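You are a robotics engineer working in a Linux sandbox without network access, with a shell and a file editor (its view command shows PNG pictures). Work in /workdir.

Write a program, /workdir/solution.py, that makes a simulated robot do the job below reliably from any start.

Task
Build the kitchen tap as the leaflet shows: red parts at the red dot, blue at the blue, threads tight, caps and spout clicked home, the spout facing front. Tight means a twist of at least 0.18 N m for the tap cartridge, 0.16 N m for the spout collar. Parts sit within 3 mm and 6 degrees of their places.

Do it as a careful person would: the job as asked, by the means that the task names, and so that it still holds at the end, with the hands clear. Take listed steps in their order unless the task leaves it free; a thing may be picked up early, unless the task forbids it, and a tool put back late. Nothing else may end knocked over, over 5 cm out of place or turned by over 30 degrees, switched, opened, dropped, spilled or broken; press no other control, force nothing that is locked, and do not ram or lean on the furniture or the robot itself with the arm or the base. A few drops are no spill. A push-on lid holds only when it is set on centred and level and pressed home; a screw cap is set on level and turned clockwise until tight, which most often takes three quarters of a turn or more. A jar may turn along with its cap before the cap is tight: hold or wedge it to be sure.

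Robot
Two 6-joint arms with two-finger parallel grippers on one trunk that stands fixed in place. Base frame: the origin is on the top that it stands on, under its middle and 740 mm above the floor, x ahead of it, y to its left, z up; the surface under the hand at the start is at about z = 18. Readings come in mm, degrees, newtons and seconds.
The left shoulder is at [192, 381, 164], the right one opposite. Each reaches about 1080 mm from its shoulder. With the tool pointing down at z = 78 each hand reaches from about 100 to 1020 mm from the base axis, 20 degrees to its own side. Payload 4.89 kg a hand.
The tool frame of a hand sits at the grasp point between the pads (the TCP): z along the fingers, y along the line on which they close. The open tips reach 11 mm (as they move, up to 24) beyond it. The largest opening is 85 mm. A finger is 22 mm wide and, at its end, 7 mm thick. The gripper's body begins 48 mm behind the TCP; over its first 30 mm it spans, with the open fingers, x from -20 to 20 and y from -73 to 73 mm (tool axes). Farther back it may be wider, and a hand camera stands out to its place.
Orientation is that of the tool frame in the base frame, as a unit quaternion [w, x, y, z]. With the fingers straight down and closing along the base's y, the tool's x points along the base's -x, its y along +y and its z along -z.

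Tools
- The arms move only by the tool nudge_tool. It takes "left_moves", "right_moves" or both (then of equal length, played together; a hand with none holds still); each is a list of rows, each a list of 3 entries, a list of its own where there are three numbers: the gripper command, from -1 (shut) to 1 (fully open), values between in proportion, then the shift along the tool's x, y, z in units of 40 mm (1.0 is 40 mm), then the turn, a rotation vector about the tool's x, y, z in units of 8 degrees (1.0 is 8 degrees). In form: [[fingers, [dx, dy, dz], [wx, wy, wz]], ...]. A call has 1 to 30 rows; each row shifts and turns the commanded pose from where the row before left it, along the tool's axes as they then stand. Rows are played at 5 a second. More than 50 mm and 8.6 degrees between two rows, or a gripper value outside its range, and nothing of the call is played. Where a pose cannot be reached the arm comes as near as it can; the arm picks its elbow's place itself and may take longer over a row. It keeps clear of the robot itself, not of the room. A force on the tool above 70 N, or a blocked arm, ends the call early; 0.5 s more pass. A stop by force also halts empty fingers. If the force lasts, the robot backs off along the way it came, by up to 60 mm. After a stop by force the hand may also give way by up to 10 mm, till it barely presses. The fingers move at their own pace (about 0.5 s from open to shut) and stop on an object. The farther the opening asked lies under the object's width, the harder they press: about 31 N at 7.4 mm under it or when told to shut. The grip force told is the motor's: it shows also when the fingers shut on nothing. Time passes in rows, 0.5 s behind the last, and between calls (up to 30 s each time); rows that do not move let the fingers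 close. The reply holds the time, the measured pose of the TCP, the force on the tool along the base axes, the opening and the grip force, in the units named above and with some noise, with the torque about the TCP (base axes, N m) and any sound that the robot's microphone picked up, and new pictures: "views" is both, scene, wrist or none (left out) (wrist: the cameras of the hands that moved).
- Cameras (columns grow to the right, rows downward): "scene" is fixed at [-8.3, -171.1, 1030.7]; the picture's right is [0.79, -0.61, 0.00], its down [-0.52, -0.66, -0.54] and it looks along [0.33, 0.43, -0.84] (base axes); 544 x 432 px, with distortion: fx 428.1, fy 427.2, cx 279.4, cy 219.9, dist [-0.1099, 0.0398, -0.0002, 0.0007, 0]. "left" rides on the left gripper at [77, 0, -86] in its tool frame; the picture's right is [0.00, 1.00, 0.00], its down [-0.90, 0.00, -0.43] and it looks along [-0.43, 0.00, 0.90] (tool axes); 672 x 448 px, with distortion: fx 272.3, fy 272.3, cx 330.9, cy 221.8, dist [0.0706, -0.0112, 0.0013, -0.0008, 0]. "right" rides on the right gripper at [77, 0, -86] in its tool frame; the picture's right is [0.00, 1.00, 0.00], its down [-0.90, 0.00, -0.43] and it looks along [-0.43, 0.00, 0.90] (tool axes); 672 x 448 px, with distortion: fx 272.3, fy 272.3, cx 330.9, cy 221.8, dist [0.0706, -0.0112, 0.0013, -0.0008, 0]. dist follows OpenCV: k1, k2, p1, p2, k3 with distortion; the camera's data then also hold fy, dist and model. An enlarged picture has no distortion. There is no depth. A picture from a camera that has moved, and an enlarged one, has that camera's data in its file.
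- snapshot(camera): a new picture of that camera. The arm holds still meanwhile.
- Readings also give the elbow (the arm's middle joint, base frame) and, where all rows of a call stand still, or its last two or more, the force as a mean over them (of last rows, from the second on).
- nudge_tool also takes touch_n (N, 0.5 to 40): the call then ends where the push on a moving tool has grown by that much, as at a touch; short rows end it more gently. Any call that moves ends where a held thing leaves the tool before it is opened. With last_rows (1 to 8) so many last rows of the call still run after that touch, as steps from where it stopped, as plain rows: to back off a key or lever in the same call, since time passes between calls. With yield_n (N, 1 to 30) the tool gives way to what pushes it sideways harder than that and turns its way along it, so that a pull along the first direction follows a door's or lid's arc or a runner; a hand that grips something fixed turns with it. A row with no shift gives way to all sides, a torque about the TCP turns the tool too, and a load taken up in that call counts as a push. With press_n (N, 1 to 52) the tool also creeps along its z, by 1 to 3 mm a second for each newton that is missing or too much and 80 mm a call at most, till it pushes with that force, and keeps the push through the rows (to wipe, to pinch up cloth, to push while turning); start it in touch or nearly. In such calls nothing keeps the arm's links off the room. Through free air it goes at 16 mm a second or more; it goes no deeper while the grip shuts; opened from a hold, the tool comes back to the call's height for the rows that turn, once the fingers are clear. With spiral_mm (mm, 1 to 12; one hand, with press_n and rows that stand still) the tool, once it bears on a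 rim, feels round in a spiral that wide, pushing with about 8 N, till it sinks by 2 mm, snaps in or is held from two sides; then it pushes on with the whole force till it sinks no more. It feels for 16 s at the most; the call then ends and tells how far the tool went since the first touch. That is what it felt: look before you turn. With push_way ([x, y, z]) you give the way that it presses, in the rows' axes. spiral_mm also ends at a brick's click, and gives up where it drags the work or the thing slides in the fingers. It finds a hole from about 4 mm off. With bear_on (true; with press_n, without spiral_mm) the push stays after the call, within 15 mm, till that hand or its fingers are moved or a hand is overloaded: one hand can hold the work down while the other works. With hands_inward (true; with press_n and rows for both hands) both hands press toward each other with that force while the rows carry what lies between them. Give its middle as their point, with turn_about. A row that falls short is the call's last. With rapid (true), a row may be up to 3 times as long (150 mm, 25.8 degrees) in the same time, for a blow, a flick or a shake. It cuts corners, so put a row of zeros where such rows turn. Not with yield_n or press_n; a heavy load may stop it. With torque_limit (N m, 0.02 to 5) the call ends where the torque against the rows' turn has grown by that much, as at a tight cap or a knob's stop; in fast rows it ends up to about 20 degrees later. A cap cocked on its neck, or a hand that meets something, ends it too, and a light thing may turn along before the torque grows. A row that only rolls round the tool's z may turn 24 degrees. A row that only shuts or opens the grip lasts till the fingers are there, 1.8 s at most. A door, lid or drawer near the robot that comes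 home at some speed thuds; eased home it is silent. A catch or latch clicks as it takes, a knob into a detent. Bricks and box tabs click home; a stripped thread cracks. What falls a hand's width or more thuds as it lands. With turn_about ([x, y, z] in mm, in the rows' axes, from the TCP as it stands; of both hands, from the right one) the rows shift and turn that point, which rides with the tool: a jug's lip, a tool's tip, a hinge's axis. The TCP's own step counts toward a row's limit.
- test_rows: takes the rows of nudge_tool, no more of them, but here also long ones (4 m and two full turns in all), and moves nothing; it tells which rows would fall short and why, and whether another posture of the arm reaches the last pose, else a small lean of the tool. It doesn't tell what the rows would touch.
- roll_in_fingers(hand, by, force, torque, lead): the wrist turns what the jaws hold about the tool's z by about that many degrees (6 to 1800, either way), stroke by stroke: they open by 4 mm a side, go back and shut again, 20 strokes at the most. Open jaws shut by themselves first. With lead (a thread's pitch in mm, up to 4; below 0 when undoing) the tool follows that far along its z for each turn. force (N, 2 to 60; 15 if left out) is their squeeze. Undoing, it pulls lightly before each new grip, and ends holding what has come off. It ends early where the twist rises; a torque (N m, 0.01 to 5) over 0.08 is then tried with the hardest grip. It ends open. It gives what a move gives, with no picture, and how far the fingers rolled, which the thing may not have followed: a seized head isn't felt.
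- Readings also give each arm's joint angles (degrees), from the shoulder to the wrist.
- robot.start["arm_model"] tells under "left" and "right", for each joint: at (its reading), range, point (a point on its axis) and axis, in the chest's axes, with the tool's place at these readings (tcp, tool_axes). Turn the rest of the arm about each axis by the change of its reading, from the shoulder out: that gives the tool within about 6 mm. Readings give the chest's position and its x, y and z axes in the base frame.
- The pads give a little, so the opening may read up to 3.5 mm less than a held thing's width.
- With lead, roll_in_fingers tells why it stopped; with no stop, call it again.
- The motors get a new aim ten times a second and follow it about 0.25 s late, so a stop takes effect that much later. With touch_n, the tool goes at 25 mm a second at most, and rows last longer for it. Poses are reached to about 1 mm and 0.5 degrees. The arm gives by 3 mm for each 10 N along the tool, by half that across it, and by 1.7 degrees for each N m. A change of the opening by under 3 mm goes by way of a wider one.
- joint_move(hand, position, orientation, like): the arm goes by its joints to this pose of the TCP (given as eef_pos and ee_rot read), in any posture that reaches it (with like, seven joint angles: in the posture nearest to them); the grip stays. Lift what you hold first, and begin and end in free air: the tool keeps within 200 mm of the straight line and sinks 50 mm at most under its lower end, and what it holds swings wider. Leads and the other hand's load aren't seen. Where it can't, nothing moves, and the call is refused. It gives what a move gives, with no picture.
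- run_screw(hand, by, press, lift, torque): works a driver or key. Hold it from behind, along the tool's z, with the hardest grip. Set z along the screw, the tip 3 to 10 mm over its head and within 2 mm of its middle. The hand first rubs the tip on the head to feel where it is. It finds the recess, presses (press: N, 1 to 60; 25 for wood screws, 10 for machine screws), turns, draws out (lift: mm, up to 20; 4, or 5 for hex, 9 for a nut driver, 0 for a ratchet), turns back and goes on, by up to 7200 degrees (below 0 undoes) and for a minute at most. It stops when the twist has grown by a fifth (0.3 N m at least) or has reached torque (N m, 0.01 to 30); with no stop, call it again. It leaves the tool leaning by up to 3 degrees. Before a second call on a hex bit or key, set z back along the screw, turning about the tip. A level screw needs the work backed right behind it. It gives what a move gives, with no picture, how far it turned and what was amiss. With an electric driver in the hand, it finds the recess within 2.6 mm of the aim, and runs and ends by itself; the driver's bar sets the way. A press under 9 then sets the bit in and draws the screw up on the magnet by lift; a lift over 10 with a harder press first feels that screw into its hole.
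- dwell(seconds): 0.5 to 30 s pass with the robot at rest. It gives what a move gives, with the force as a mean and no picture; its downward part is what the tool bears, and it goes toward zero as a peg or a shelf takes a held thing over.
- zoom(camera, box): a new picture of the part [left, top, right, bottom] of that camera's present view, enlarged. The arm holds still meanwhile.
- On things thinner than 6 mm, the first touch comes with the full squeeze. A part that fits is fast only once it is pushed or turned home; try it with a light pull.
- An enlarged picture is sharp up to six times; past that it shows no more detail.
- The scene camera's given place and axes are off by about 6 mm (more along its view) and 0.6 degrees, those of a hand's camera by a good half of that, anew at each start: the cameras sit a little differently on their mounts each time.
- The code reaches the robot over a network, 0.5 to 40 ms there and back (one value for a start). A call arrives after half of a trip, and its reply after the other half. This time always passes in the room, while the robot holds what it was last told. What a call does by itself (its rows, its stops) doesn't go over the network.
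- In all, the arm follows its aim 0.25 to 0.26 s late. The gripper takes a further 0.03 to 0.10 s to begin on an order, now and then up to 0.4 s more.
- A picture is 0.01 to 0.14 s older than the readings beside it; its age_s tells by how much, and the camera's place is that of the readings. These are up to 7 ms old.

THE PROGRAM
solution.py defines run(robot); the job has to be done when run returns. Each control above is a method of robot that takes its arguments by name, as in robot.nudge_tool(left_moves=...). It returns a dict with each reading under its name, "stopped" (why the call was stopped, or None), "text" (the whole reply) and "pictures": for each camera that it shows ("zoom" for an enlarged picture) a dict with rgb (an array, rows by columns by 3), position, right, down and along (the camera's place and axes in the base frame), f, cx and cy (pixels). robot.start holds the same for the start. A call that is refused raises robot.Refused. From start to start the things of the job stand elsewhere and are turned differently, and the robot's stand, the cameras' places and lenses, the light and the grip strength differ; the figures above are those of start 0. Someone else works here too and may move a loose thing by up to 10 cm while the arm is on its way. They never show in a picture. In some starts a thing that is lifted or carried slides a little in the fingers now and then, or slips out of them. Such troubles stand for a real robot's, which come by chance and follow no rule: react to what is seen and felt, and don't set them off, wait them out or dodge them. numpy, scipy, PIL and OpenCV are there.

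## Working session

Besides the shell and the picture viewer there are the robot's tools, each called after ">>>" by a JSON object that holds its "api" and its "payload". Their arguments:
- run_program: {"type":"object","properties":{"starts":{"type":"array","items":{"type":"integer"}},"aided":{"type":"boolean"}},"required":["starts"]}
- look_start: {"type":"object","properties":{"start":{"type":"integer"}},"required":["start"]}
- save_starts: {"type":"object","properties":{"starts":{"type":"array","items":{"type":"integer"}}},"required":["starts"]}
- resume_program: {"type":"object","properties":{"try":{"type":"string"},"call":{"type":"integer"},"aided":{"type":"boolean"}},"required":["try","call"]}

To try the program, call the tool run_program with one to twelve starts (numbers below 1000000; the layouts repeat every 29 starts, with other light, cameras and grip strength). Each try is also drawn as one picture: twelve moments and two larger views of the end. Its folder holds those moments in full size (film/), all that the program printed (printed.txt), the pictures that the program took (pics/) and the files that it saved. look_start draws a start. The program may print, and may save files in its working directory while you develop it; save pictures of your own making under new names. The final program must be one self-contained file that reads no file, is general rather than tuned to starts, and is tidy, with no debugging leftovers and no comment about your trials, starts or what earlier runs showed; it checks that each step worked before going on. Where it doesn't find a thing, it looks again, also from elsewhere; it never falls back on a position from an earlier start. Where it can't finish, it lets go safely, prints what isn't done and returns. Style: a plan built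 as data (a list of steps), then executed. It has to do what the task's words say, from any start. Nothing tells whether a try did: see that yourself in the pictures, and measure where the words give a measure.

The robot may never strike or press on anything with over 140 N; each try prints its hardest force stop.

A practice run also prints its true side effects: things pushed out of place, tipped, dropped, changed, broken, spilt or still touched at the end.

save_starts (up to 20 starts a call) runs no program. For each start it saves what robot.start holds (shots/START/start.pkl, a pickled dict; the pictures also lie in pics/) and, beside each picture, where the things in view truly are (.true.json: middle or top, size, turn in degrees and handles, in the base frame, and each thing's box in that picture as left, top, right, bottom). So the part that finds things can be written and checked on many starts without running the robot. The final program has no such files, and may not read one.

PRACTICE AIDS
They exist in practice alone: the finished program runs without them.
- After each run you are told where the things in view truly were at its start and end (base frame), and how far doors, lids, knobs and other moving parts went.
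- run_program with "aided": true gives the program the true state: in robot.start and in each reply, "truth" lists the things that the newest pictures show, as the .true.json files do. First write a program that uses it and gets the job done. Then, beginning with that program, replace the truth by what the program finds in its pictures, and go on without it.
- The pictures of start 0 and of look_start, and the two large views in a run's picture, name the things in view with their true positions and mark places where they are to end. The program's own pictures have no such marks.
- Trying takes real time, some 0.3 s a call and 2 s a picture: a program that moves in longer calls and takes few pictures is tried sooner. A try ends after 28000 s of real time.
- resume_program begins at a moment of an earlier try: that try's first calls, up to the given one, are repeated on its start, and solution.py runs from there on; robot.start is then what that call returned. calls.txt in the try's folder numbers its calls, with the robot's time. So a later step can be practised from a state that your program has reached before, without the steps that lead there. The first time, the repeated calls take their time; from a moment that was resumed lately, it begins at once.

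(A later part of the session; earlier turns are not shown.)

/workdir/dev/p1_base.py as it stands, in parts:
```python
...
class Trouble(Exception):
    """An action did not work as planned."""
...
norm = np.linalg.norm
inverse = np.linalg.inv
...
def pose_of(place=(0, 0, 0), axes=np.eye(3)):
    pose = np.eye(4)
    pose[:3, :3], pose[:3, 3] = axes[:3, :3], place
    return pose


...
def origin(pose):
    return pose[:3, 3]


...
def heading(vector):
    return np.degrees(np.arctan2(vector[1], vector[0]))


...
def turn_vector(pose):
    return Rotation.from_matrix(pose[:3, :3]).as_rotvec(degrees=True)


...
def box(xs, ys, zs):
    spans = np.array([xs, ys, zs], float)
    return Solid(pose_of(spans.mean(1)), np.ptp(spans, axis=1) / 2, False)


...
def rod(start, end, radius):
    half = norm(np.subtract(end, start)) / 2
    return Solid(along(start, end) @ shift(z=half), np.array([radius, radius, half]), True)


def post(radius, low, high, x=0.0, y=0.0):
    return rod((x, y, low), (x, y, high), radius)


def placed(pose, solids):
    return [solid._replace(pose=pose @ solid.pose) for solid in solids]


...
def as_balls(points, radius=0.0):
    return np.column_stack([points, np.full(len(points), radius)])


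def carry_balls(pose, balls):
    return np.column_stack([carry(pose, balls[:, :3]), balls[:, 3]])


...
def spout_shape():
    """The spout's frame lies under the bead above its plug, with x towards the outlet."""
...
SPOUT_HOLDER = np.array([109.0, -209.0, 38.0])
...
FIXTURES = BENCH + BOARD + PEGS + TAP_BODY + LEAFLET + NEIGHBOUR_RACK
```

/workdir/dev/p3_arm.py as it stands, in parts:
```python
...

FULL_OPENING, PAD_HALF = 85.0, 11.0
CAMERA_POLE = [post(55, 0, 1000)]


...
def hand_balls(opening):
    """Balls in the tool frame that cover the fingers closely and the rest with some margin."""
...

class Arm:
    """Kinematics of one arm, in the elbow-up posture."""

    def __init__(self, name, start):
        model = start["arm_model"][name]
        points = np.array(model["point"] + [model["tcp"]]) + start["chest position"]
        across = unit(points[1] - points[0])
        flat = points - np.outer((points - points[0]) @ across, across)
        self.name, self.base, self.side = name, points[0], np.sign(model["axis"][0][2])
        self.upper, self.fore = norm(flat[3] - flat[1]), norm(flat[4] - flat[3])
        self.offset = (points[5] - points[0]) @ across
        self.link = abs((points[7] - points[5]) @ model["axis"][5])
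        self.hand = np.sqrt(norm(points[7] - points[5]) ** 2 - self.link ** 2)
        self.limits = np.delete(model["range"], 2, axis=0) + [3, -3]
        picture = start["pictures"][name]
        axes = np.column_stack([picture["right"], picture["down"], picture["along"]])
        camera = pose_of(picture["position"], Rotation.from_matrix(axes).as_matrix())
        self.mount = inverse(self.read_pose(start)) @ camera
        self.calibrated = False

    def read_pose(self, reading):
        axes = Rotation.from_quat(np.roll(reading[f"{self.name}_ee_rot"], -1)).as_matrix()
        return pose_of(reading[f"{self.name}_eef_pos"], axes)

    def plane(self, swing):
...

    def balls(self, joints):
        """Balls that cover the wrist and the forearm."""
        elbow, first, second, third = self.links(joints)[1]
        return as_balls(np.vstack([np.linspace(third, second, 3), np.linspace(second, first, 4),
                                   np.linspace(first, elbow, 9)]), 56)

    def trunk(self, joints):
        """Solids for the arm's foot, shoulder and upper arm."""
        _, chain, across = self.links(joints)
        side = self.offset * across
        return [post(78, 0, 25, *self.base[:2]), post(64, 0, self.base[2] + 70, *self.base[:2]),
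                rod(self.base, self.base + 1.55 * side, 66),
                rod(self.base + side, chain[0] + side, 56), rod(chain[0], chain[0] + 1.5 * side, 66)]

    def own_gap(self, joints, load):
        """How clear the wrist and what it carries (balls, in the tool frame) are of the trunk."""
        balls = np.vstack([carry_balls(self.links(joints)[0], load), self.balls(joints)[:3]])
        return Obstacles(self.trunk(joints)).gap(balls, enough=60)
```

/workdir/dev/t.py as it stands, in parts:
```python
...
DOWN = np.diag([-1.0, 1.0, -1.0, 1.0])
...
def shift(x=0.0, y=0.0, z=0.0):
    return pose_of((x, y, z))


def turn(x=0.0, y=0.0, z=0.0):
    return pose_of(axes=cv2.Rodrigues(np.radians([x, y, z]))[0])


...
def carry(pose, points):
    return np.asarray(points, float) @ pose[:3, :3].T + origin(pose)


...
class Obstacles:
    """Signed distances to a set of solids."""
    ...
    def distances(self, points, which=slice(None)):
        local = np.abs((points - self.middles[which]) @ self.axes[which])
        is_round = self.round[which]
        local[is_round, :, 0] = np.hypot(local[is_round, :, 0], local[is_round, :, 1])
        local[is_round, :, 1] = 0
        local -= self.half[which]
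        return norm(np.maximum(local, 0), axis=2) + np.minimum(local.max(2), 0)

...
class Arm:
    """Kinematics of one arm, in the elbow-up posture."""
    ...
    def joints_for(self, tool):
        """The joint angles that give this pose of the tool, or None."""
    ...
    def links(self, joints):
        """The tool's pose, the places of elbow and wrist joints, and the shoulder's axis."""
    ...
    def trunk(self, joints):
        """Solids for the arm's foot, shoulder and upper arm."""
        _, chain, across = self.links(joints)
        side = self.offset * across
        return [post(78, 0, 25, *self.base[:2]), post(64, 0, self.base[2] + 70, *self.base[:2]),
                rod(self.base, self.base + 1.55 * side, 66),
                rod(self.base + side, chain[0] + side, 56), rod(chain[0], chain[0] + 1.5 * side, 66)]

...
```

View /workdir/dev/v.png

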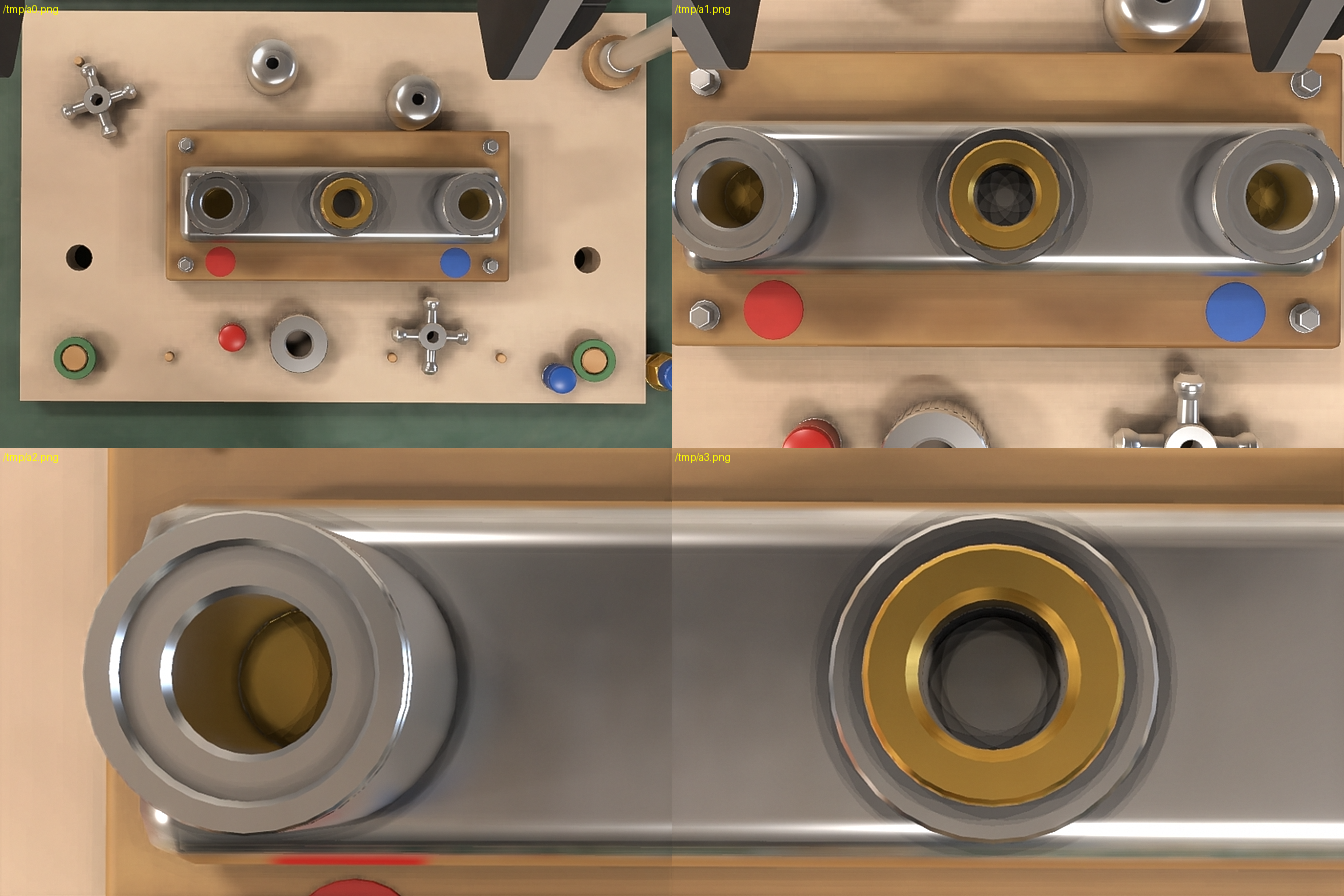

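```bash
cd /workdir; python3 -c "
import pickle,collections,re
R=pickle.load(open('runs/007_start0/reach.pkl','rb'))
print(type(R),len(R)); 
it=list(R.items()) if isinstance(R,dict) else R
print(it[0]); print(it[-1])
c=collections.Counter(re.sub(r'[-\d.]+','#',str(x[-1]))[:300] for x in it)
for k,v in c.most_common(12): print(v,k)
"
```

```text
<class 'list'> 236
(135, -135, 0, 'left hand would fall short: row 3, 4 (row 3: joint 6 at its end (1 is at the shoulder); short by 89.0 mm and 0.0 degrees; no clear posture reaches the last pose from here)')
(250, 195, 0, 'every row is in reach')
93 left hand would fall short: row #, # (row #: the arm would meet the robot's body; short by # mm and # degrees; no clear posture reaches the last pose from here; it does with the tool turned by [#, #, #] degrees about the base axes)
48 every row is in reach
45 left hand would fall short: row # (row #: the arm would meet the robot's body; short by # mm and # degrees; no clear posture reaches the last pose from here; it does with the tool turned by [#, #, #] degrees about the base axes)
29 left hand would fall short: row #, # (row #: the arm would meet the robot's body; short by # mm and # degrees; no clear posture reaches the last pose from here)
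10 left hand would fall short: row #, # (row #: joint # at its end (# is at the shoulder); short by # mm and # degrees; another posture of the arm reaches the last pose)
8 left hand would fall short: row #, # (row #: joint # at its end (# is at the shoulder); short by # mm and # degrees; no clear posture reaches the last pose from here; it does with the tool turned by [#, #, #] degrees about the base axes)
3 left hand would fall short: row #, # (row #: joint # at its end (# is at the shoulder); short by # mm and # degrees; no clear posture reaches the last pose from here)
```

```bash
cd /workdir; ls runs/007_start0; grep -n -B12 -A8 "reach" runs/007_start0/solution.py 2>/dev/null | tail -40; python3 -c "
import pickle
R=pickle.load(open('runs/007_start0/reach.pkl','rb'))
import collections
d=collections.defaultdict(str)
for r,y,t,x in R: d[(r,y)]+=f' {t}'+('+' if 'every' in x else 'J' if 'joint' in x else '-')
for k,v in d.items(): print(k,v,end=' | ')
"
```

```text
calls.txt
film
film.png
pics
printed.txt
reach.pkl
s.png
solution.py
views.pkl
z.pkl
z.png
71-    p0=np.array([360,420,260.])
72-    for d in [135,155,175,195,220,250]:
73-        for yaw in range(-135,200,30):
74-            for tilt in [0,10,20,30,40]:
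75-                s=1 if np.cos(np.radians(yaw-35))>0 else -1
76-                R=rz(yaw)@ry(s*tilt)@DOWN; p=np.array([60+d,420,50.])
77-                R1=rz(yaw)@DOWN
78-                p1=p-R[:,2]*60
79-                rows=[[1,[0,0,0],[0,0,-yaw/8]],[1,[0,0,0],[0,s*tilt/8,0]],[0,list(R.T@(p1-p0)/40),[0,0,0]],[0,[0,0,1.5],[0,0,0]]]
80-                t=robot.test_rows(left_moves=rows)['text']
81-                out.append((d,yaw,s*tilt,t))
82-                if 'every' in t: break
83:    pickle.dump(out,open('reach.pkl','wb'))
(135, -135)  0J -10J -20J -30J -40J | (135, -105)  0- -10- -20- -30- -40- | (135, -75)  0- -10- -20- -30- -40- | (135, -45)  0- 10- 20- 30- 40- | (135, -15)  0- 10- 20- 30+ | (135, 15)  0- 10- 20- 30+ | (135, 45)  0- 10- 20- 30- 40- | (135, 75)  0- 10- 20- 30- 40- | (135, 105)  0- 10- 20- 30- 40- | (135, 135)  0- -10- -20- -30- -40- | (135, 165)  0- -10- -20- -30+ | (135, 195)  0- -10- -20- -30+ | (155, -135)  0J -10J -20J -30J -40J | (155, -105)  0- -10- -20- -30- -40J | (155, -75)  0- -10- -20- -30- -40- | (155, -45)  0- 10- 20- 30+ | (155, -15)  0- 10- 20+ | (155, 15)  0- 10- 20- 30+ | (155, 45)  0- 10- 20- 30- 40+ | (155, 75)  0- 10- 20- 30- 40- | (155, 105)  0- 10- 20- 30- 40- | (155, 135)  0- -10- -20- -30+ | (155, 165)  0- -10- -20+ | (155, 195)  0- -10- -20+ | (175, -135)  0J -10J -20J -30J -40J | (175, -105)  0- -10- -20- -30- -40- | (175, -75)  0- -10- -20- -30- -40- | (175, -45)  0- 10- 20+ | (175, -15)  0- 10- 20+ | (175, 15)  0- 10- 20+ | (175, 45)  0- 10- 20- 30- 40+ | (175, 75)  0- 10- 20- 30- 40- | (175, 105)  0- 10- 20- 30- 40- | (175, 135)  0- -10- -20+ | (175, 165)  0- -10- -20+ | (175, 195)  0- -10+ | (195, -135)  0J -10J -20J -30J -40J | (195, -105)  0- -10- -20- -30+ | (195, -75)  0- -10- -20- -30- -40- | (195, -45)  0- 10-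 20+ | (195, -15)  0- 10+ | (195, 15)  0- 10+ | (195, 45)  0- 10- 20+ | (195, 75)  0- 10- 20- 30- 40- | (195, 105)  0- 10- 20- 30- 40- | (195, 135)  0- -10+ | (195, 165)  0- -10+ | (195, 195)  0- -10+ | (220, -135)  0- -10+ | (220, -105)  0- -10+ | (220, -75)  0- -10- -20- -30- -40- | (220, -45)  0- 10+ | (220, -15)  0- 10+ | (220, 15)  0- 10+ | (220, 45)  0- 10+ | (220, 75)  0- 10+ | (220, 105)  0- 10- 20- 30- 40- | (220, 135)  0- -10+ | (220, 165)  0- -10+ | (220, 195)  0- -10+ | (250, -135)  0+ | (250, -105)  0+ | (250, -75)  0+ | (250, -45)  0+ | (250, -15)  0+ | (250, 15)  0+ | (250, 45)  0+ | (250, 75)  0+ | (250, 105)  0+ | (250, 135)  0+ | (250, 165)  0+ | (250, 195)  0+ | 
```

```bash
cd /workdir/dev; cat > /tmp/sc.py <<'E'
import sys; sys.path.insert(0,'/workdir/dev')
from t import *
import pickle
np.set_printoptions(precision=0,suppress=True,linewidth=170)
st=pickle.load(open('/workdir/shots/0/start.pkl','rb')); A=Arm('left',st)
R=pickle.load(open('/workdir/runs/007_start0/reach.pkl','rb'))
F=[];Y=[];K=[]
for d,yaw,t,x in R:
    if 'joint 6' in x or 'at its end' in x: continue
    T=shift(60+d,420,50)@turn(z=yaw)@turn(y=t)@DOWN
    f=[]
    for P in (T,T@shift(z=-60)):
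        q=A.joints_for(P)
        if q is None: f=None;break
        O=Obstacles(A.trunk(q)); ch=A.links(q)[1]
        pts=np.vstack([ch[3],ch[2],carry(P,[(0,0,-205),(0,0,-160),(0,0,-100),(84,0,-102)])])
        f.append(O.distances(pts))
    if f is None:
        if 'every' in x: print('ik fails',d,yaw,t)
        continue
    F.append(np.min(f,0));Y.append('every' in x);K.append((d,yaw,t))
F=np.array(F);Y=np.array(Y)
th=F[Y].min(0); print(th)
bad=(F<th-1e-6)
print(bad[~Y].sum(0),(~Y).sum())
un=~Y&~bad.any((1,2)); print([K[i] for i in np.where(un)[0]])
for i in np.where(un)[0]: print(K[i],(F[i]-th).min(), np.unravel_index((F[i]-th).argmin(),th.shape))
E
python3 /tmp/sc.py
```

```text
ik fails 220 -135 -10
[[293. 280. 257. 212. 154. 151.]
 [161. 111. 147. 138. 120.  49.]
 [144.  87. 120.  96.  82.  21.]
 [154.  85. 131. 114. 111.  47.]
 [407. 326. 425. 429. 439. 357.]]
[[65 17 64 58 38 17]
 [55 55 49 54 42  6]
 [61 50 59 61 63 47]
 [63 50 59 61 62 41]
 [ 0  0 43 43 43 27]] 95
[(195, -45, 10)]
(195, -45, 10) -1.1368683772161603e-13 (np.int64(2), np.int64(1))
```

```bash
cd /workdir/dev; cat >> /tmp/sc.py <<'E'
import itertools
B=bad[~Y].reshape((~Y).sum(),-1)
for n in (1,2,3):
    r=sorted(((B[:,list(c)].any(1).sum(),c) for c in itertools.combinations(range(30),n)),reverse=True)[:8]
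    print([(s,[divmod(k,6) for k in c]) for s,c in r])
for k,y,f in zip(K,Y,F):
    if k[1] in(-15,15) : 
        T=shift(60+k[0],420,50)@turn(z=k[1])@turn(y=k[2])@DOWN
        print(k,y,A.joints_for(T),f[1:4].ravel())
E
python3 /tmp/sc.py | tail -42
```

```text
ik fails 220 -135 -10
[[293. 280. 257. 212. 154. 151.]
 [161. 111. 147. 138. 120.  49.]
 [144.  87. 120.  96.  82.  21.]
 [154.  85. 131. 114. 111.  47.]
 [407. 326. 425. 429. 439. 357.]]
[[65 17 64 58 38 17]
 [55 55 49 54 42  6]
 [61 50 59 61 63 47]
 [63 50 59 61 62 41]
 [ 0  0 43 43 43 27]] 95
[(195, -45, 10)]
(195, -45, 10) -1.1368683772161603e-13 (np.int64(2), np.int64(1))
[(np.int64(65), [(0, 0)]), (np.int64(64), [(0, 2)]), (np.int64(63), [(3, 0)]), (np.int64(63), [(2, 4)]), (np.int64(62), [(3, 4)]), (np.int64(61), [(3, 3)]), (np.int64(61), [(2, 3)]), (np.int64(61), [(2, 0)])]
[(np.int64(85), [(0, 0), (1, 1)]), (np.int64(84), [(0, 2), (1, 1)]), (np.int64(83), [(0, 0), (3, 1)]), (np.int64(83), [(0, 0), (2, 1)]), (np.int64(82), [(2, 4), (3, 1)]), (np.int64(82), [(2, 1), (2, 4)]), (np.int64(82), [(1, 1), (2, 4)]), (np.int64(82), [(0, 2), (3, 1)])]
[(np.int64(92), [(0, 0), (1, 1), (2, 5)]), (np.int64(91), [(0, 2), (1, 1), (2, 5)]), (np.int64(91), [(0, 0), (2, 5), (3, 1)]), (np.int64(91), [(0, 0), (2, 1), (2, 5)]), (np.int64(91), [(0, 0), (1, 1), (3, 5)]), (np.int64(90), [(0, 2), (2, 5), (3, 1)]), (np.int64(90), [(0, 2), (2, 1), (2, 5)]), (np.int64(90), [(0, 2), (1, 1), (3, 5)])]
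(135, -15, 20) False [-33. -39. 159. 105. 105. -46.] [158. 111. 140. 124. 104.  29. 138.  89. 113.  89.  72.  19. 148.  87. 126. 109. 111.  77.]
(135, -15, 30) True [-25. -25. 154. 106. 109. -36.] [192. 136. 172. 149. 120.  50. 170. 118. 145. 120.  97.  41. 180. 114. 156. 135. 126.  87.]
(135, 15, 20) False [-44. -40. 158. 100. 100. -28.] [158. 116. 140. 124. 104.  29. 138.  96. 111.  83.  63.  -7. 148.  93. 123. 103. 102.  38.]
(135, 15, 30) True [-39. -25. 153. 100. 102. -21.] [192. 141. 172. 149. 120.  50. 170. 125. 143. 114.  87.  21. 180. 120. 153. 128. 115.  51.]
(155, -15, 10) False [-40. -49. 161. 106.  98. -55.] [143. 100. 127. 118. 108.  30. 123.  75.  99.  76.  64.  15. 134.  74. 112.  98. 107.  77.]
(155, -15, 20) True [-29. -32. 157. 110. 104. -43.] [177. 122. 160. 144. 124.  49. 159. 103. 135. 112.  95.  38. 169. 100. 146. 128. 125.  86.]
(155, 15, 10) False [-46. -50. 160. 102.  95. -31.] [143. 103. 127. 118. 108.  30. 123.  80.  97.  72.  57. -14. 134.  78. 111.  95. 100.  40.]
(155, 15, 20) False [-40. -33. 156. 105.  98. -23.] [177. 127. 160. 144. 124.  49. 159. 109. 133. 107.  85.  14. 169. 106. 144. 122. 116.  48.]
(155, 15, 30) True [-36. -20. 151. 102. 100. -18.] [211. 156. 191. 169. 140.  70. 191. 142. 164. 136. 109.  41. 201. 135. 175. 148. 130.  64.]
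(175, -15, 10) False [-35. -40. 159. 113.  98. -50.] [161. 109. 147. 138. 128.  49. 144.  86. 121. 100.  88.  35. 154.  84. 133. 118. 123.  86.]
(175, -15, 20) True [-27. -26. 154. 113. 103. -40.] [197. 136. 180. 164. 144.  69. 180. 119. 157. 134. 117.  58. 190. 114. 167. 148. 141.  98.]
(175, 15, 10) False [-41. -40. 158. 109.  94. -26.] [161. 112. 147. 138. 128.  49. 144.  91. 120.  96.  82.   7. 154.  88. 131. 114. 117.  50.]
(175, 15, 20) True [-36. -27. 153. 108.  97. -20.] [197. 140. 180. 164. 144.  69. 180. 125. 155. 129. 108.  34. 190. 119. 165. 143. 132.  60.]
(195, -15, 10) True [-32. -32. 157. 118.  97. -47.] [180. 120. 167. 158. 148.  69. 164. 100. 143. 123. 112.  55. 174.  97. 154. 138. 139.  97.]
(195, 15, 10) True [-37. -33. 156. 114.  94. -22.] [180. 123. 167. 158. 148.  69. 164. 104. 142. 120. 106.  29. 174. 100. 152. 135. 133.  61.]
(220, -15, 0) False [-37. -37. 160. 123.  90. -52.] [166. 106. 157. 156. 156.  77. 150.  82. 131. 114. 109.  58. 160.  80. 142. 130. 135.  98.]
(220, -15, 10) True [-29. -25. 154. 122.  97. -43.] [204. 136. 191. 183. 173.  94. 190. 119. 170. 152. 141.  80. 199. 114. 180. 164. 161. 114.]
(220, 15, 0) False [-37. -37. 160. 123.  90. -22.] [166. 106. 157. 156. 156.  77. 150.  82. 131. 114. 109.  32. 160.  80. 142. 130. 135.  62.]
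(220, 15, 10) True [-33. -25. 154. 119.  93. -18.] [204. 139. 191. 183. 173.  94. 190. 122. 169. 149. 135.  56. 199. 117. 179. 161. 155.  79.]
(250, -15, 0) True [-32. -26. 157. 130.  90. -47.] [195. 124. 187. 186. 186. 106. 181. 103. 164. 150. 146.  89. 190. 100. 174. 162. 166. 120.]
(250, 15, 0) True [-32. -26. 157. 130.  90. -17.] [195. 124. 187. 186. 186. 106. 181. 103. 164. 150. 146.  66. 190. 100. 174. 162. 166.  89.]
```

```bash
cd /workdir/dev; python3 - <<'E'
s=open('p3_arm.py').read()
i=s.index('    def balls(self, joints):')
s=s[:i]+'''    def trunk(self, joints):
        """Solids for the arm's foot, shoulder and upper arm."""
        _, chain, across = self.links(joints)
        side = self.offset * across
        return [post(78, 0, 25, *self.base[:2]), post(64, 0, self.base[2] + 70, *self.base[:2]),
                rod(self.base, self.base + 1.55 * side, 66),
                rod(self.base + side, chain[0] + side, 56)]

    def gap(self, tool, load, obstacles):
        """How clear the arm and its load (balls in the tool frame) are; -inf if out of reach."""
        joints = self.joints_for(tool)
        if joints is None:
            return -np.inf
        load = carry_balls(tool, load)
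        load_gap = obstacles.gap(load)
        if load_gap < -5:
            return load_gap
        chain = self.links(joints)[1]
        wrist = [[*chain[2], 97], [*chain[3], 135]]
        if Obstacles(self.trunk(joints)).gap(np.vstack([load, wrist])) < 0:
            return -np.inf
        forearm = np.vstack([np.linspace(a, b, 6) for a, b in zip(chain, chain[1:])])
        return min(load_gap, obstacles.gap(as_balls(forearm, 60)))

    def swing(self, start, goal):
        """Closely spaced poses along the way on which all joints turn evenly."""
        ends = self.joints_for(start), self.joints_for(goal)
        if ends[0] is None or ends[1] is None:
            return straight(start, goal)
        rough = [self.links(joints)[0] for joints in np.linspace(*ends, 9)]
        count = int(np.ceil(8.3 * max(map(steps_between, rough, rough[1:]))))
        return [self.links(joints)[0] for joints in np.linspace(*ends, count + 1)[1:]]

    def route(self, start, goal, load, obstacles):
        """The lowest way to the goal that keeps clear, as one pose for each row."""
        room = min(ROOM, self.gap(goal, load, obstacles) - 1)
        room_at_start = min(room, self.gap(start, load, obstacles) - 1)
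        top = max(start[2, 3], goal[2, 3])
        for height in [-np.inf, *(top + np.array([0, 25, 50, 80, 120, 170, 230, 300]))]:
            first, last = (shift(z=max(0, height - end[2, 3])) @ end for end in (start, goal))
            legs = [straight(start, first), self.swing(first, last), straight(last, goal)]
            if all(self.gap(pose, load, obstacles) >= needed
                   for leg, needed in zip(legs, (room_at_start, room, room)) for pose in leg):
                return [pose for leg in legs for pose in leg[::-3][::-1] + leg[-1:]] + [goal]
        raise Trouble("there is no clear way for the arm")


# ---------------------------------------------------------------------------------------------
# Moving, gripping and looking with one hand
# ---------------------------------------------------------------------------------------------

MOST_ROWS, ROW_SHIFT, ROW_TURN = 30, 40.0, 8.0
CAMERA_DOWN = pose_of(axes=np.array([[0.0, 1, 0], [1, 0, 0], [0, 0, -1]]))


class Hand(Arm):
    """An arm of the robot, with its gripper and its camera."""

    def __init__(self, name, robot):
        super().__init__(name, robot.start)
        self.robot, self.reading = robot, robot.start
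        self.lens = robot.start["pictures"][name]
        axes = np.column_stack([self.lens[axis] for axis in ("right", "down", "along")])
        camera = pose_of(self.lens["position"], Rotation.from_matrix(axes).as_matrix())
        self.mount, self.calibrated = inverse(self.pose) @ camera, False
        self.asked_opening = FULL_OPENING

    def read(self, quantity):
        return np.array(self.reading[f"{self.name}_{quantity}"])

    @property
    def pose(self):
        axes = Rotation.from_quat(np.roll(self.read("ee_rot"), -1)).as_matrix()
        return pose_of(self.read("eef_pos"), axes)

    @property
    def width(self):
        return float(self.read("width"))

    @property
    def joints(self):
        return np.delete(self.read("joint angles"), 2)

    def ask(self, tool, **arguments):
        try:
            return getattr(self.robot, tool)(**arguments)
        except self.robot.Refused as refusal:
            raise Trouble(f"the robot refused: {refusal}") from refusal

    def moves(self, start, poses):
        steps = [inverse(before) @ after for before, after in zip([start] + poses, poses)]
        fingers = float(np.clip(2 * self.asked_opening / FULL_OPENING - 1, -1, 1))
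        return {f"{self.name}_moves": [[fingers, (origin(step) / ROW_SHIFT).tolist(),
                                        (turn_vector(step) / ROW_TURN).tolist()] for step in steps]}

    def play(self, poses, **options):
        """Goes through the poses, one in each row, and tells why it stopped early, if it did."""
        start = self.pose
        for first in range(0, len(poses), MOST_ROWS):
            batch = poses[first:first + MOST_ROWS]
            self.reading = self.ask("nudge_tool", **self.moves(start, batch), **options)
            if self.reading["stopped"]:
                break
            start = batch[-1]
        return self.reading["stopped"]

    def follow(self, poses, **options):
        stopped = self.play(poses, **options)
        if stopped or steps_between(self.pose, poses[-1], stride=4) > 1:
            raise Trouble(stopped or "the arm did not get there")

    def slide(self, goal, stride=12, **options):
        """Moves in a straight line, by stride in each row."""
        self.follow(straight(self.pose, goal, stride) + [goal], **options)

    def set_opening(self, opening):
        self.asked_opening = opening
        self.play([self.pose])

    def aimed_at(self, target, distance, pitch, yaw):
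        """The pose of the tool that points the camera at the target; pitch 0 is straight down."""
        camera = shift(*target) @ turn(z=yaw) @ turn(y=-pitch) @ shift(z=distance) @ CAMERA_DOWN
        return camera @ inverse(self.mount)

    def frame_for(self, points):
        """The box of the camera's present view that takes in these points."""
        local = carry(inverse(self.pose @ self.mount), points)
        rays = local[:, :2] / np.maximum(local[:, 2:], 1)
        spread = np.minimum((rays ** 2).sum(1, keepdims=True), 2.5)
        rays *= 1 + self.lens["dist"][0] * spread + self.lens["dist"][1] * spread ** 2
        pixels = rays * self.lens["f"] + [self.lens["cx"], self.lens["cy"]]
        whole = np.array(self.lens["rgb"].shape[1::-1])
        size = whole * np.clip((np.ptp(pixels, axis=0) / whole).max(), 1 / 6, 1)
        corner = np.clip((pixels.min(0) + pixels.max(0) - size) / 2, 0, whole - size)
        return [int(edge) for edge in (*corner, *(corner + size))]

    def look(self, points):
        picture = self.ask("zoom", camera=self.name, box=self.frame_for(points))["pictures"]["zoom"]
        return View(picture, self.pose, self.mount, self.width)
'''
s=s.replace('''        picture = start["pictures"][name]
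        axes = np.column_stack([picture["right"], picture["down"], picture["along"]])
        camera = pose_of(picture["position"], Rotation.from_matrix(axes).as_matrix())
        self.mount = inverse(self.read_pose(start)) @ camera
        self.calibrated = False

    def read_pose(self, reading):
        axes = Rotation.from_quat(np.roll(reading[f"{self.name}_ee_rot"], -1)).as_matrix()
        return pose_of(reading[f"{self.name}_eef_pos"], axes)
''','')
s=s.replace('''FULL_OPENING, PAD_HALF = 85.0, 11.0
''','''FULL_OPENING, PAD_HALF = 85.0, 11.0
ROOM = 12.0  # the gap to keep while travelling
''')
s=s.replace('''class Arm:
''','''def steps_between(start, goal, stride=13.0):
    change = inverse(start) @ goal
    return max(norm(origin(change)) / stride, norm(turn_vector(change)) / 2.6)


def straight(start, goal, stride=13.0):
    """Evenly spaced poses on the straight way to the goal."""
    change, count = inverse(start) @ goal, int(np.ceil(steps_between(start, goal, stride) - 1e-6))
    return [start @ shift(*origin(change) * share) @ turn(*turn_vector(change) * share)
            for share in np.linspace(0, 1, count + 1)[1:]]


class Arm:
''')
open('p3_arm.py','w').write(s)
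E
cat p1_base.py p3_arm.py > t.py
cat > /workdir/solution.py <<'E'
import sys; sys.path.insert(0,'/workdir/dev')
import t; from t import *
import pickle,time
class V:
    def __init__(s,picture,tool,mount,w): s.d=dict(picture=picture,tool=tool,mount=mount,w=w)
t.View=V
def run(robot):
    L,R=Hand('left',robot),Hand('right',robot)
    views=[];truth={}
    z0=robot.zoom
    def note(r):
        for th in r.get('truth',[]) if isinstance(r.get('truth'),list) else r.get('truth',{}).get('things',[]):
            truth[(th['name'],tuple(th.get('centre',th.get('top',[]))))]=th
    a0=L.ask
    def ask(tool,**k):
        r=a0(tool,**k); note(r); return r
    L.ask=ask
    def look(tag,pts,**kw):
        v=L.look(pts).d; v['picture']['png']=cv2.imencode('.png',v['picture'].pop('rgb'))[1]; v.update(tag=tag,joints=L.joints,**kw); views.append(v)
    def go(H,goal,O): H.follow(H.route(H.pose,goal,hand_balls(85),O))
    O=Obstacles([box((-2000,2000),(-2000,2000),(0,270))]+CAMERA_POLE)
    go(R,shift(380,-430,420)@DOWN,O)
    go(L,L.aimed_at((380,320,26),580,10,0),O)
    p=L.pose; L.reading=robot.dwell(seconds=.5); print('settle',origin(inverse(p)@L.pose).round(2),turn_vector(inverse(p)@L.pose).round(2))
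    look('find',[(x,y,56) for x in(150,520) for y in(-60,700)])
    w=[k[1] for k in truth if k[0]=='tap spout']; tap=shift(348,w[0][1]+251)
    O=Obstacles(placed(tap,FIXTURES)+CAMERA_POLE+placed(tap@shift(*SPOUT_HOLDER)@turn(z=-40),spout_shape().solids))
    try:
        for d,pi,ya in [(240,0,0),(240,45,0),(260,30,75),(260,30,-75)]:
            g=L.aimed_at(carry(tap,(-30,0,56)),d,pi,ya)
            gap=L.gap(g,hand_balls(85),O)
            if gap<15: print('no cal view',d,pi,ya,gap); continue
            go(L,g,O); look('cal',carry(tap,[(-60,105,56),(-60,-105,56),(25,0,110)]))
        for side in (-1,1):
            go(L,L.aimed_at(carry(tap,(30,side*190,26)),545,12,0),O)
            for xs in ((-120,170),(-360,-70)):
                look('survey',carry(tap,[(x,side*y,26) for x in xs for y in(-40,420)]))
        parts=[th for k,th in truth.items() if k[0].split()[-1] in('washer','cartridge','shroud','handle','cap','collar','spout')]
        parts.sort(key=lambda th:-th['centre'][1])
        O=Obstacles(placed(tap,FIXTURES)+CAMERA_POLE+placed(tap@shift(*SPOUT_HOLDER)@turn(z=-40),spout_shape().solids)+[post(20,0,th['foot_top_z'][1],*th['centre'][:2]) for th in parts if 'spout' not in th['name'][-5:]])
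        rng=np.random.default_rng(int(robot.start['left_eef_pos'][2]*10))
        for th in parts:
            c=np.array(th['centre']); sp=th['name']=='tap spout'
            if not sp and th['tilt']<3 and rng.random()<.55: continue
            r=130 if sp else 45 if 'cart' in th['name'] else 35
            pts=c+r*np.vstack([np.eye(3),-np.eye(3)])
            out=heading(c-L.base)
            if sp: opts=[[L.aimed_at(c,330,45,y) for y in(-110,-130,-90,40,20)],[L.aimed_at(c+[0,0,50],300,10,y) for y in(-60,-40,0)]]
            else:
                opts=[[L.aimed_at(c,230,p,y) for p in(0,-10,10) for y in(0,out/2,out)],
                      [shift(*c)@turn(z=y)@turn(y=b)@DOWN@shift(z=-80) for b in(0,10,20,30,40) for y in(0,out/2,out,out-15)]]
            for o in opts:
                g=next((g for g in o if L.gap(g,hand_balls(85),O)>14),None)
                if g is None: print('no view',th['name'],c); continue
                try: go(L,g,O)
                except Trouble as e: print('trouble',e,th['name'],c); continue
                look('part',pts,thing=th)
    finally:
        pickle.dump(dict(views=views,truth=list(truth.values()),tap=tap),open('data.pkl','wb'))
        print(len(views),'views',len(parts),'parts',L.reading['clock'])
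E
```

```text
(no output)
```

>>> {"api": "run_program", "payload": {"starts": [1,7], "aided": true}}

```text
start 1: the program ran to its end; ended at 68 s after 49 calls; force stops 0; side effects: none; picture: runs/012_start1/film.png
truly, at the start (base frame, mm): fibre washer middle [233.0, 635.0, 37.0], turned -90.0 degrees; valve shroud middle [433.0, 301.0, 39.0], turned 43.0 degrees; cross handle middle [430.0, 635.0, 34.0], turned -67.0 degrees; fibre washer middle [233.0, 245.0, 37.0], turned -90.0 degrees; valve shroud middle [443.0, 544.0, 39.0], turned 49.0 degrees; cross handle middle [222.0, 362.0, 34.0], turned -47.0 degrees; tap cartridge middle [123.0, 642.0, 12.0], turned -87.0 degrees; index cap middle [262.0, 489.0, 34.0], turned 74.0 degrees; tap cartridge middle [393.0, 159.0, 38.0], turned 124.0 degrees; index cap middle [242.0, 284.0, 34.0], turned -32.0 degrees; spout collar middle [452.0, 378.0, 35.0], turned 62.0 degrees; tap spout middle [506.0, 189.0, 119.0], turned 50.0 degrees; leg tube middle [383.0, 105.0, 58.0], turned -90.0 degrees; leg tube middle [458.0, 105.0, 58.0], turned -90.0 degrees; leg tube middle [308.0, 105.0, 58.0], turned -90.0 degrees; leg socket middle [383.0, 25.0, 24.0], turned -90.0 degrees
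truly, at the end (base frame, mm): fibre washer middle [233.0, 635.0, 37.0], turned -90.0 degrees; valve shroud middle [433.0, 301.0, 39.0], turned 43.0 degrees; cross handle middle [430.0, 635.0, 34.0], turned -67.0 degrees; fibre washer middle [233.0, 245.0, 37.0], turned -90.0 degrees; valve shroud middle [443.0, 544.0, 39.0], turned 49.0 degrees; cross handle middle [222.0, 362.0, 34.0], turned -47.0 degrees; tap cartridge middle [123.0, 642.0, 12.0], turned -87.0 degrees; index cap middle [262.0, 489.0, 34.0], turned 74.0 degrees; tap cartridge middle [393.0, 159.0, 38.0], turned 124.0 degrees; index cap middle [242.0, 284.0, 34.0], turned -32.0 degrees; spout collar middle [452.0, 378.0, 35.0], turned 62.0 degrees; tap spout middle [506.0, 189.0, 119.0], turned 50.0 degrees; leg tube middle [458.0, 105.0, 58.0], turned -90.0 degrees; leg tube middle [383.0, 105.0, 58.0], turned -90.0 degrees; battery pack middle [864.0, 185.0, 318.0], turned 60.0 degrees; leg tube middle [308.0, 105.0, 58.0], turned -90.0 degrees
truly, parts that move: glue gun switch turns from 0 (shut) to 90 (open) degrees: 0 at the start, 0 to 0 on the way, 0 at the end
settle [-0.1   0.1  -0.03] [-0. -0. -0.]
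no cal view 240 45 0 -inf
trouble the arm did not get there tap cartridge [123. 642.  12.]
no view valve shroud [433. 301.  39.]
24 views 12 parts 68.0

start 7: the program ran to its end; ended at 65 s after 50 calls; force stops 0; side effects: none; picture: runs/012_start7/film.png
truly, at the start (base frame, mm): fibre washer middle [233.0, 385.0, 37.0], turned -90.0 degrees; valve shroud middle [295.0, 382.0, 39.0], turned 22.0 degrees; cross handle middle [434.0, 343.0, 34.0], turned -134.0 degrees; fibre washer middle [233.0, -5.0, 37.0], turned -90.0 degrees; valve shroud middle [361.0, 14.0, 39.0], turned -164.0 degrees; cross handle middle [229.0, 159.0, 34.0], turned -49.0 degrees; tap cartridge middle [342.0, 461.0, 38.0], turned -40.0 degrees; index cap middle [237.0, 326.0, 37.0], turned 63.0 degrees; tap cartridge middle [291.0, -90.0, 38.0], turned 30.0 degrees; index cap middle [258.0, 22.0, 34.0], turned 172.0 degrees; spout collar middle [244.0, 261.0, 35.0], turned -85.0 degrees; tap spout middle [506.0, -61.0, 119.0], turned 50.0 degrees; leg tube middle [383.0, -145.0, 58.0], turned -90.0 degrees; leg tube middle [458.0, -145.0, 58.0], turned -90.0 degrees; leg tube middle [308.0, -145.0, 58.0], turned -90.0 degrees; tap leaflet middle [609.0, 231.0, 133.0], turned -91.0 degrees
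truly, at the end (base frame, mm): fibre washer middle [233.0, 385.0, 37.0], turned -90.0 degrees; valve shroud middle [295.0, 382.0, 39.0], turned 22.0 degrees; cross handle middle [434.0, 343.0, 34.0], turned -134.0 degrees; fibre washer middle [233.0, -5.0, 37.0], turned -90.0 degrees; valve shroud middle [361.0, 14.0, 39.0], turned -164.0 degrees; cross handle middle [229.0, 159.0, 34.0], turned -49.0 degrees; tap cartridge middle [342.0, 461.0, 38.0], turned -40.0 degrees; index cap middle [237.0, 326.0, 37.0], turned 63.0 degrees; tap cartridge middle [291.0, -90.0, 38.0], turned 30.0 degrees; index cap middle [258.0, 22.0, 34.0], turned 172.0 degrees; spout collar middle [244.0, 261.0, 35.0], turned -85.0 degrees; tap spout middle [506.0, -61.0, 119.0], turned 50.0 degrees; leg tube middle [458.0, -145.0, 58.0], turned -90.0 degrees; leg tube middle [383.0, -145.0, 58.0], turned -90.0 degrees; battery pack middle [864.0, -65.0, 318.0], turned 60.0 degrees; leg tube middle [308.0, -145.0, 58.0], turned -90.0 degrees
settle [-0.22  0.1   0.04] [-0.  0. -0.]
25 views 12 parts 64.9
```

```bash
cd /workdir; cat > dev/dat.py <<'E'
import pickle,glob,cv2,numpy as np
def load(s):
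    f=sorted(glob.glob(f'/workdir/runs/*_start{s}/data.pkl'))[-1]; d=pickle.load(open(f,'rb'))
    for v in d['views']: v['picture']['rgb']=cv2.imdecode(v['picture'].pop('png'),1)
    return d
def sheet(ims,cols,scale=1,labels=None,rot=True,name='/workdir/dev/v.png'):
    ims=[cv2.resize(np.ascontiguousarray(i[::-1,::-1] if rot else i),None,fx=scale,fy=scale,interpolation=cv2.INTER_AREA if scale<1 else cv2.INTER_CUBIC) for i in ims]
    h=max(i.shape[0] for i in ims);w=max(i.shape[1] for i in ims)
    o=np.zeros((h*((len(ims)+cols-1)//cols),w*cols,3),np.uint8)
    for k,i in enumerate(ims):
        if i.ndim==2: i=np.dstack([i]*3)
        if labels:
            for c,t in(((0,0,0),3),((255,255,0),1)): cv2.putText(i,str(labels[k]),(3,13),0,.42,c,t,cv2.LINE_AA)
        o[k//cols*h:k//cols*h+i.shape[0],k%cols*w:k%cols*w+i.shape[1]]=i
    cv2.imwrite(name,o[...,::-1])
E
cd dev; python3 -c "
from dat import *
d=load(1); V=d['views']
sheet([v['picture']['rgb'] for v in V],4,.55,[v['tag']+str(round(v['picture']['f'])) for v in V])"; cut -c1-150 ../runs/012_start1/calls.txt | sed -n 14,26p; ls -la ../runs/012_start1; df -h /workdir
```

```text
14 28.4 s nudge_tool
15 28.4 s zoom
16 28.4 s zoom
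17 31.6 s nudge_tool
18 33.4 s nudge_tool
19 33.4 s zoom
20 37.4 s nudge_tool
21 37.4 s zoom
22 39.2 s nudge_tool
23 39.2 s zoom
24 41.1 s nudge_tool
25 41.1 s zoom
26 42.9 s nudge_tool
total 9316
drwxr-xr-x  4 agent agent    4096 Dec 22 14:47 .
drwxr-xr-x 15 agent agent    4096 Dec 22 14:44 ..
-rw-r--r--  1 agent agent     869 Jan  1  1970 calls.txt
-rw-r--r--  1 agent agent 7975770 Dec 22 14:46 data.pkl
drwxr-xr-x  2 agent agent    4096 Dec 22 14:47 film
-rw-r--r--  1 agent agent 1528780 Jan  1  1970 film.png
drwxr-xr-x  2 agent agent    4096 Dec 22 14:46 pics
-rw-r--r--  1 agent agent     193 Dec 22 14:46 printed.txt
-rw-r--r--  1 agent agent    3626 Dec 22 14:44 solution.py
Filesystem      Size  Used Avail Use% Mounted on
/dev/vda        252G  1.9G   80G   3% /
```

View /workdir/dev/v.png

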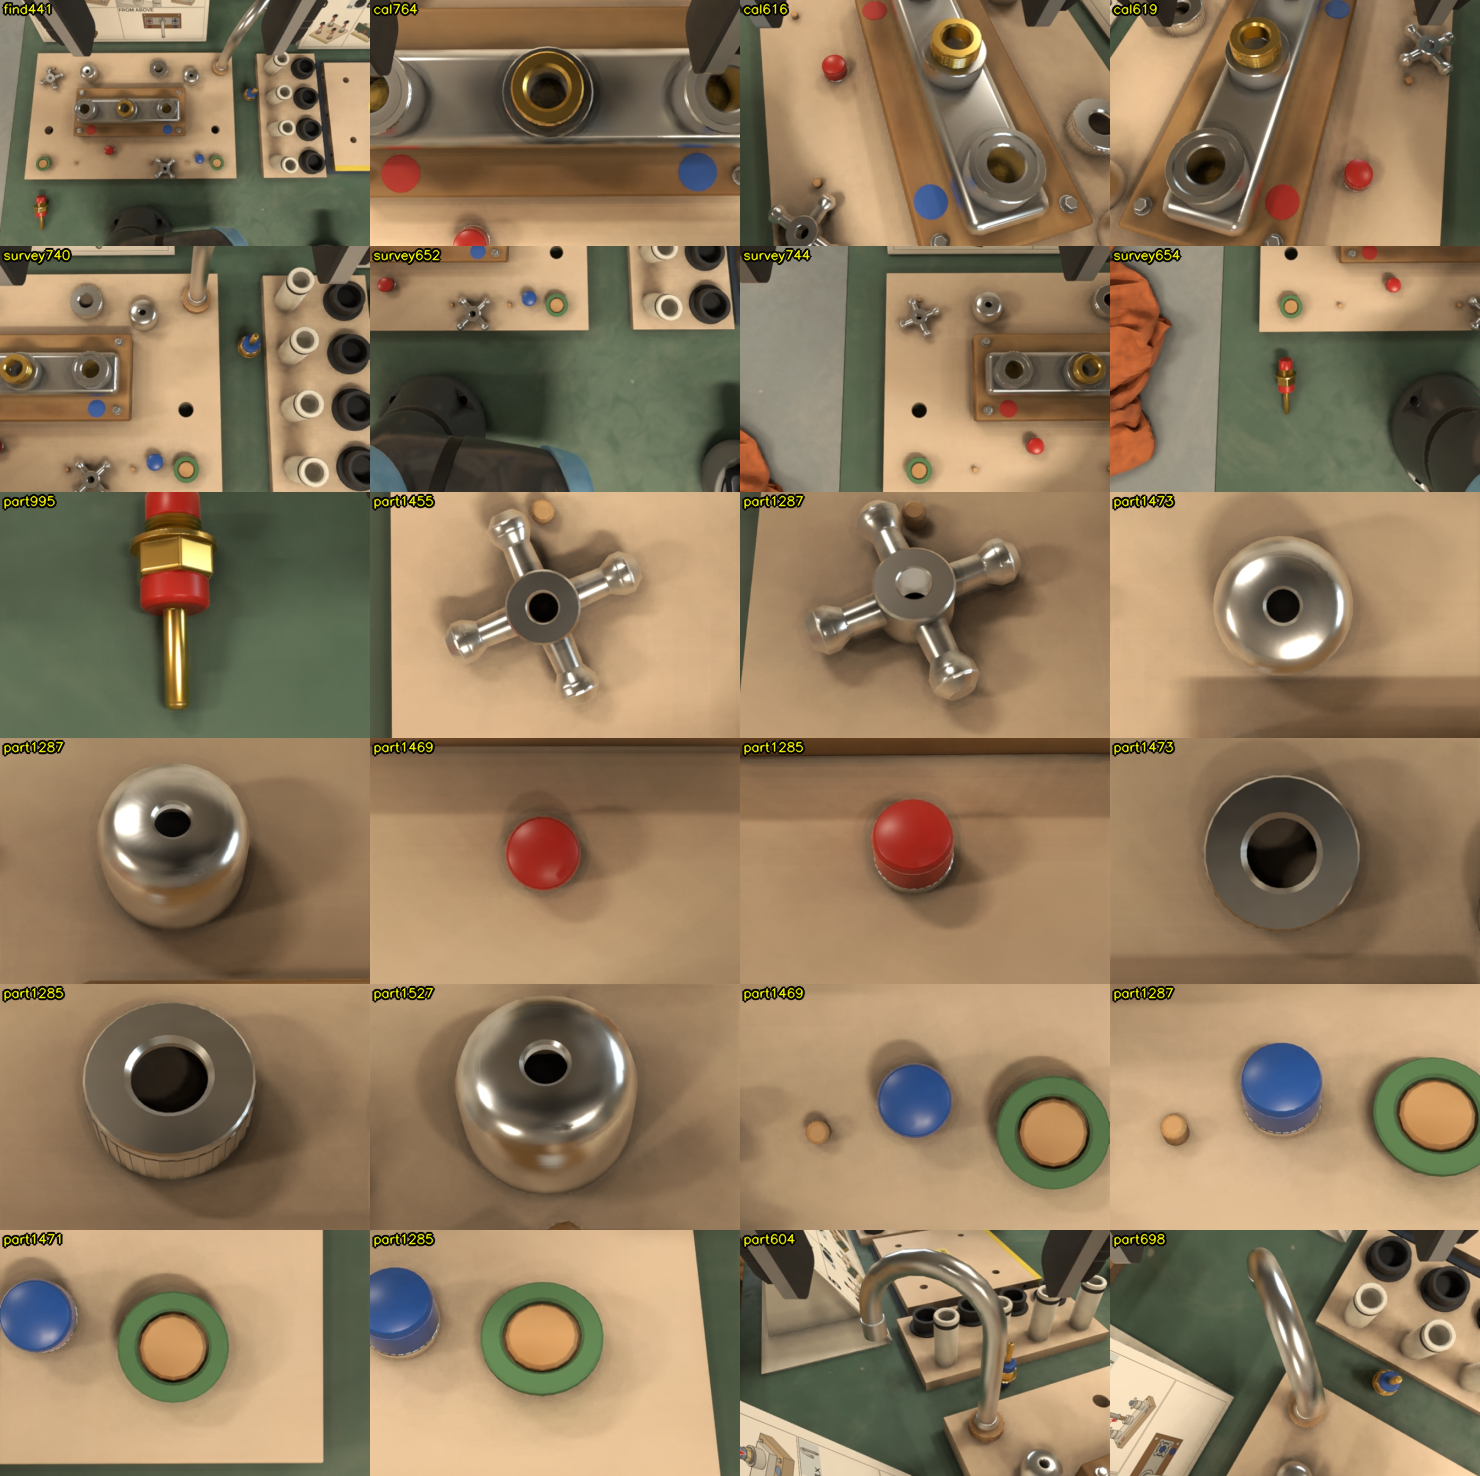

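```bash
cd /workdir; python3 - <<'E'
s=open('solution.py').read()
s=s.replace("[(240,0,0),(240,45,0),(260,30,75),(260,30,-75)]","[(240,0,0),(260,30,75),(250,45,35),(250,45,-35),(260,30,-75)]")
s=s.replace("carry(tap,[(-60,105,56),(-60,-105,56),(25,0,110)])","carry(tap,[(-65,112,56),(-65,-112,56),(-15,112,56),(-15,-112,56),(25,0,110)])")
s=s.replace("        parts=[th for","""        rng=np.random.default_rng(int(robot.start['left_eef_pos'][2]*10)); reach=[]
        while len(reach)<70:
            az=rng.uniform(-100,100); tl=rng.choice([rng.uniform(0,30),rng.uniform(0,80)]); a=rng.uniform(0,6.283)
            g=shift(60,420)@turn(z=az)@shift(rng.uniform(100,380),0,rng.choice([rng.uniform(10,150),rng.uniform(10,400)]))@turn(tl*np.cos(a),tl*np.sin(a))@turn(z=rng.uniform(0,360))@DOWN
            q=L.joints_for(g)
            if q is None: continue
            ch=L.links(q)[1]; m=Obstacles(L.trunk(q)).gap(np.vstack([carry_balls(g,hand_balls(85)),[[*ch[2],97],[*ch[3],135]]]),60)
            if not -25<m<35: continue
            way=L.swing(L.pose,g); k=int(np.ceil(len(way)/12)); way=way[::-k][::-1]
            reach.append((g,len(way),robot.test_rows(**L.moves(L.pose,way))['text']))
        pickle.dump(reach,open('reach2.pkl','wb'))
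        parts=[th for""")
open('solution.py','w').write(s)
E
cp solution.py dev/collect.py
```

```text
(no output)
```

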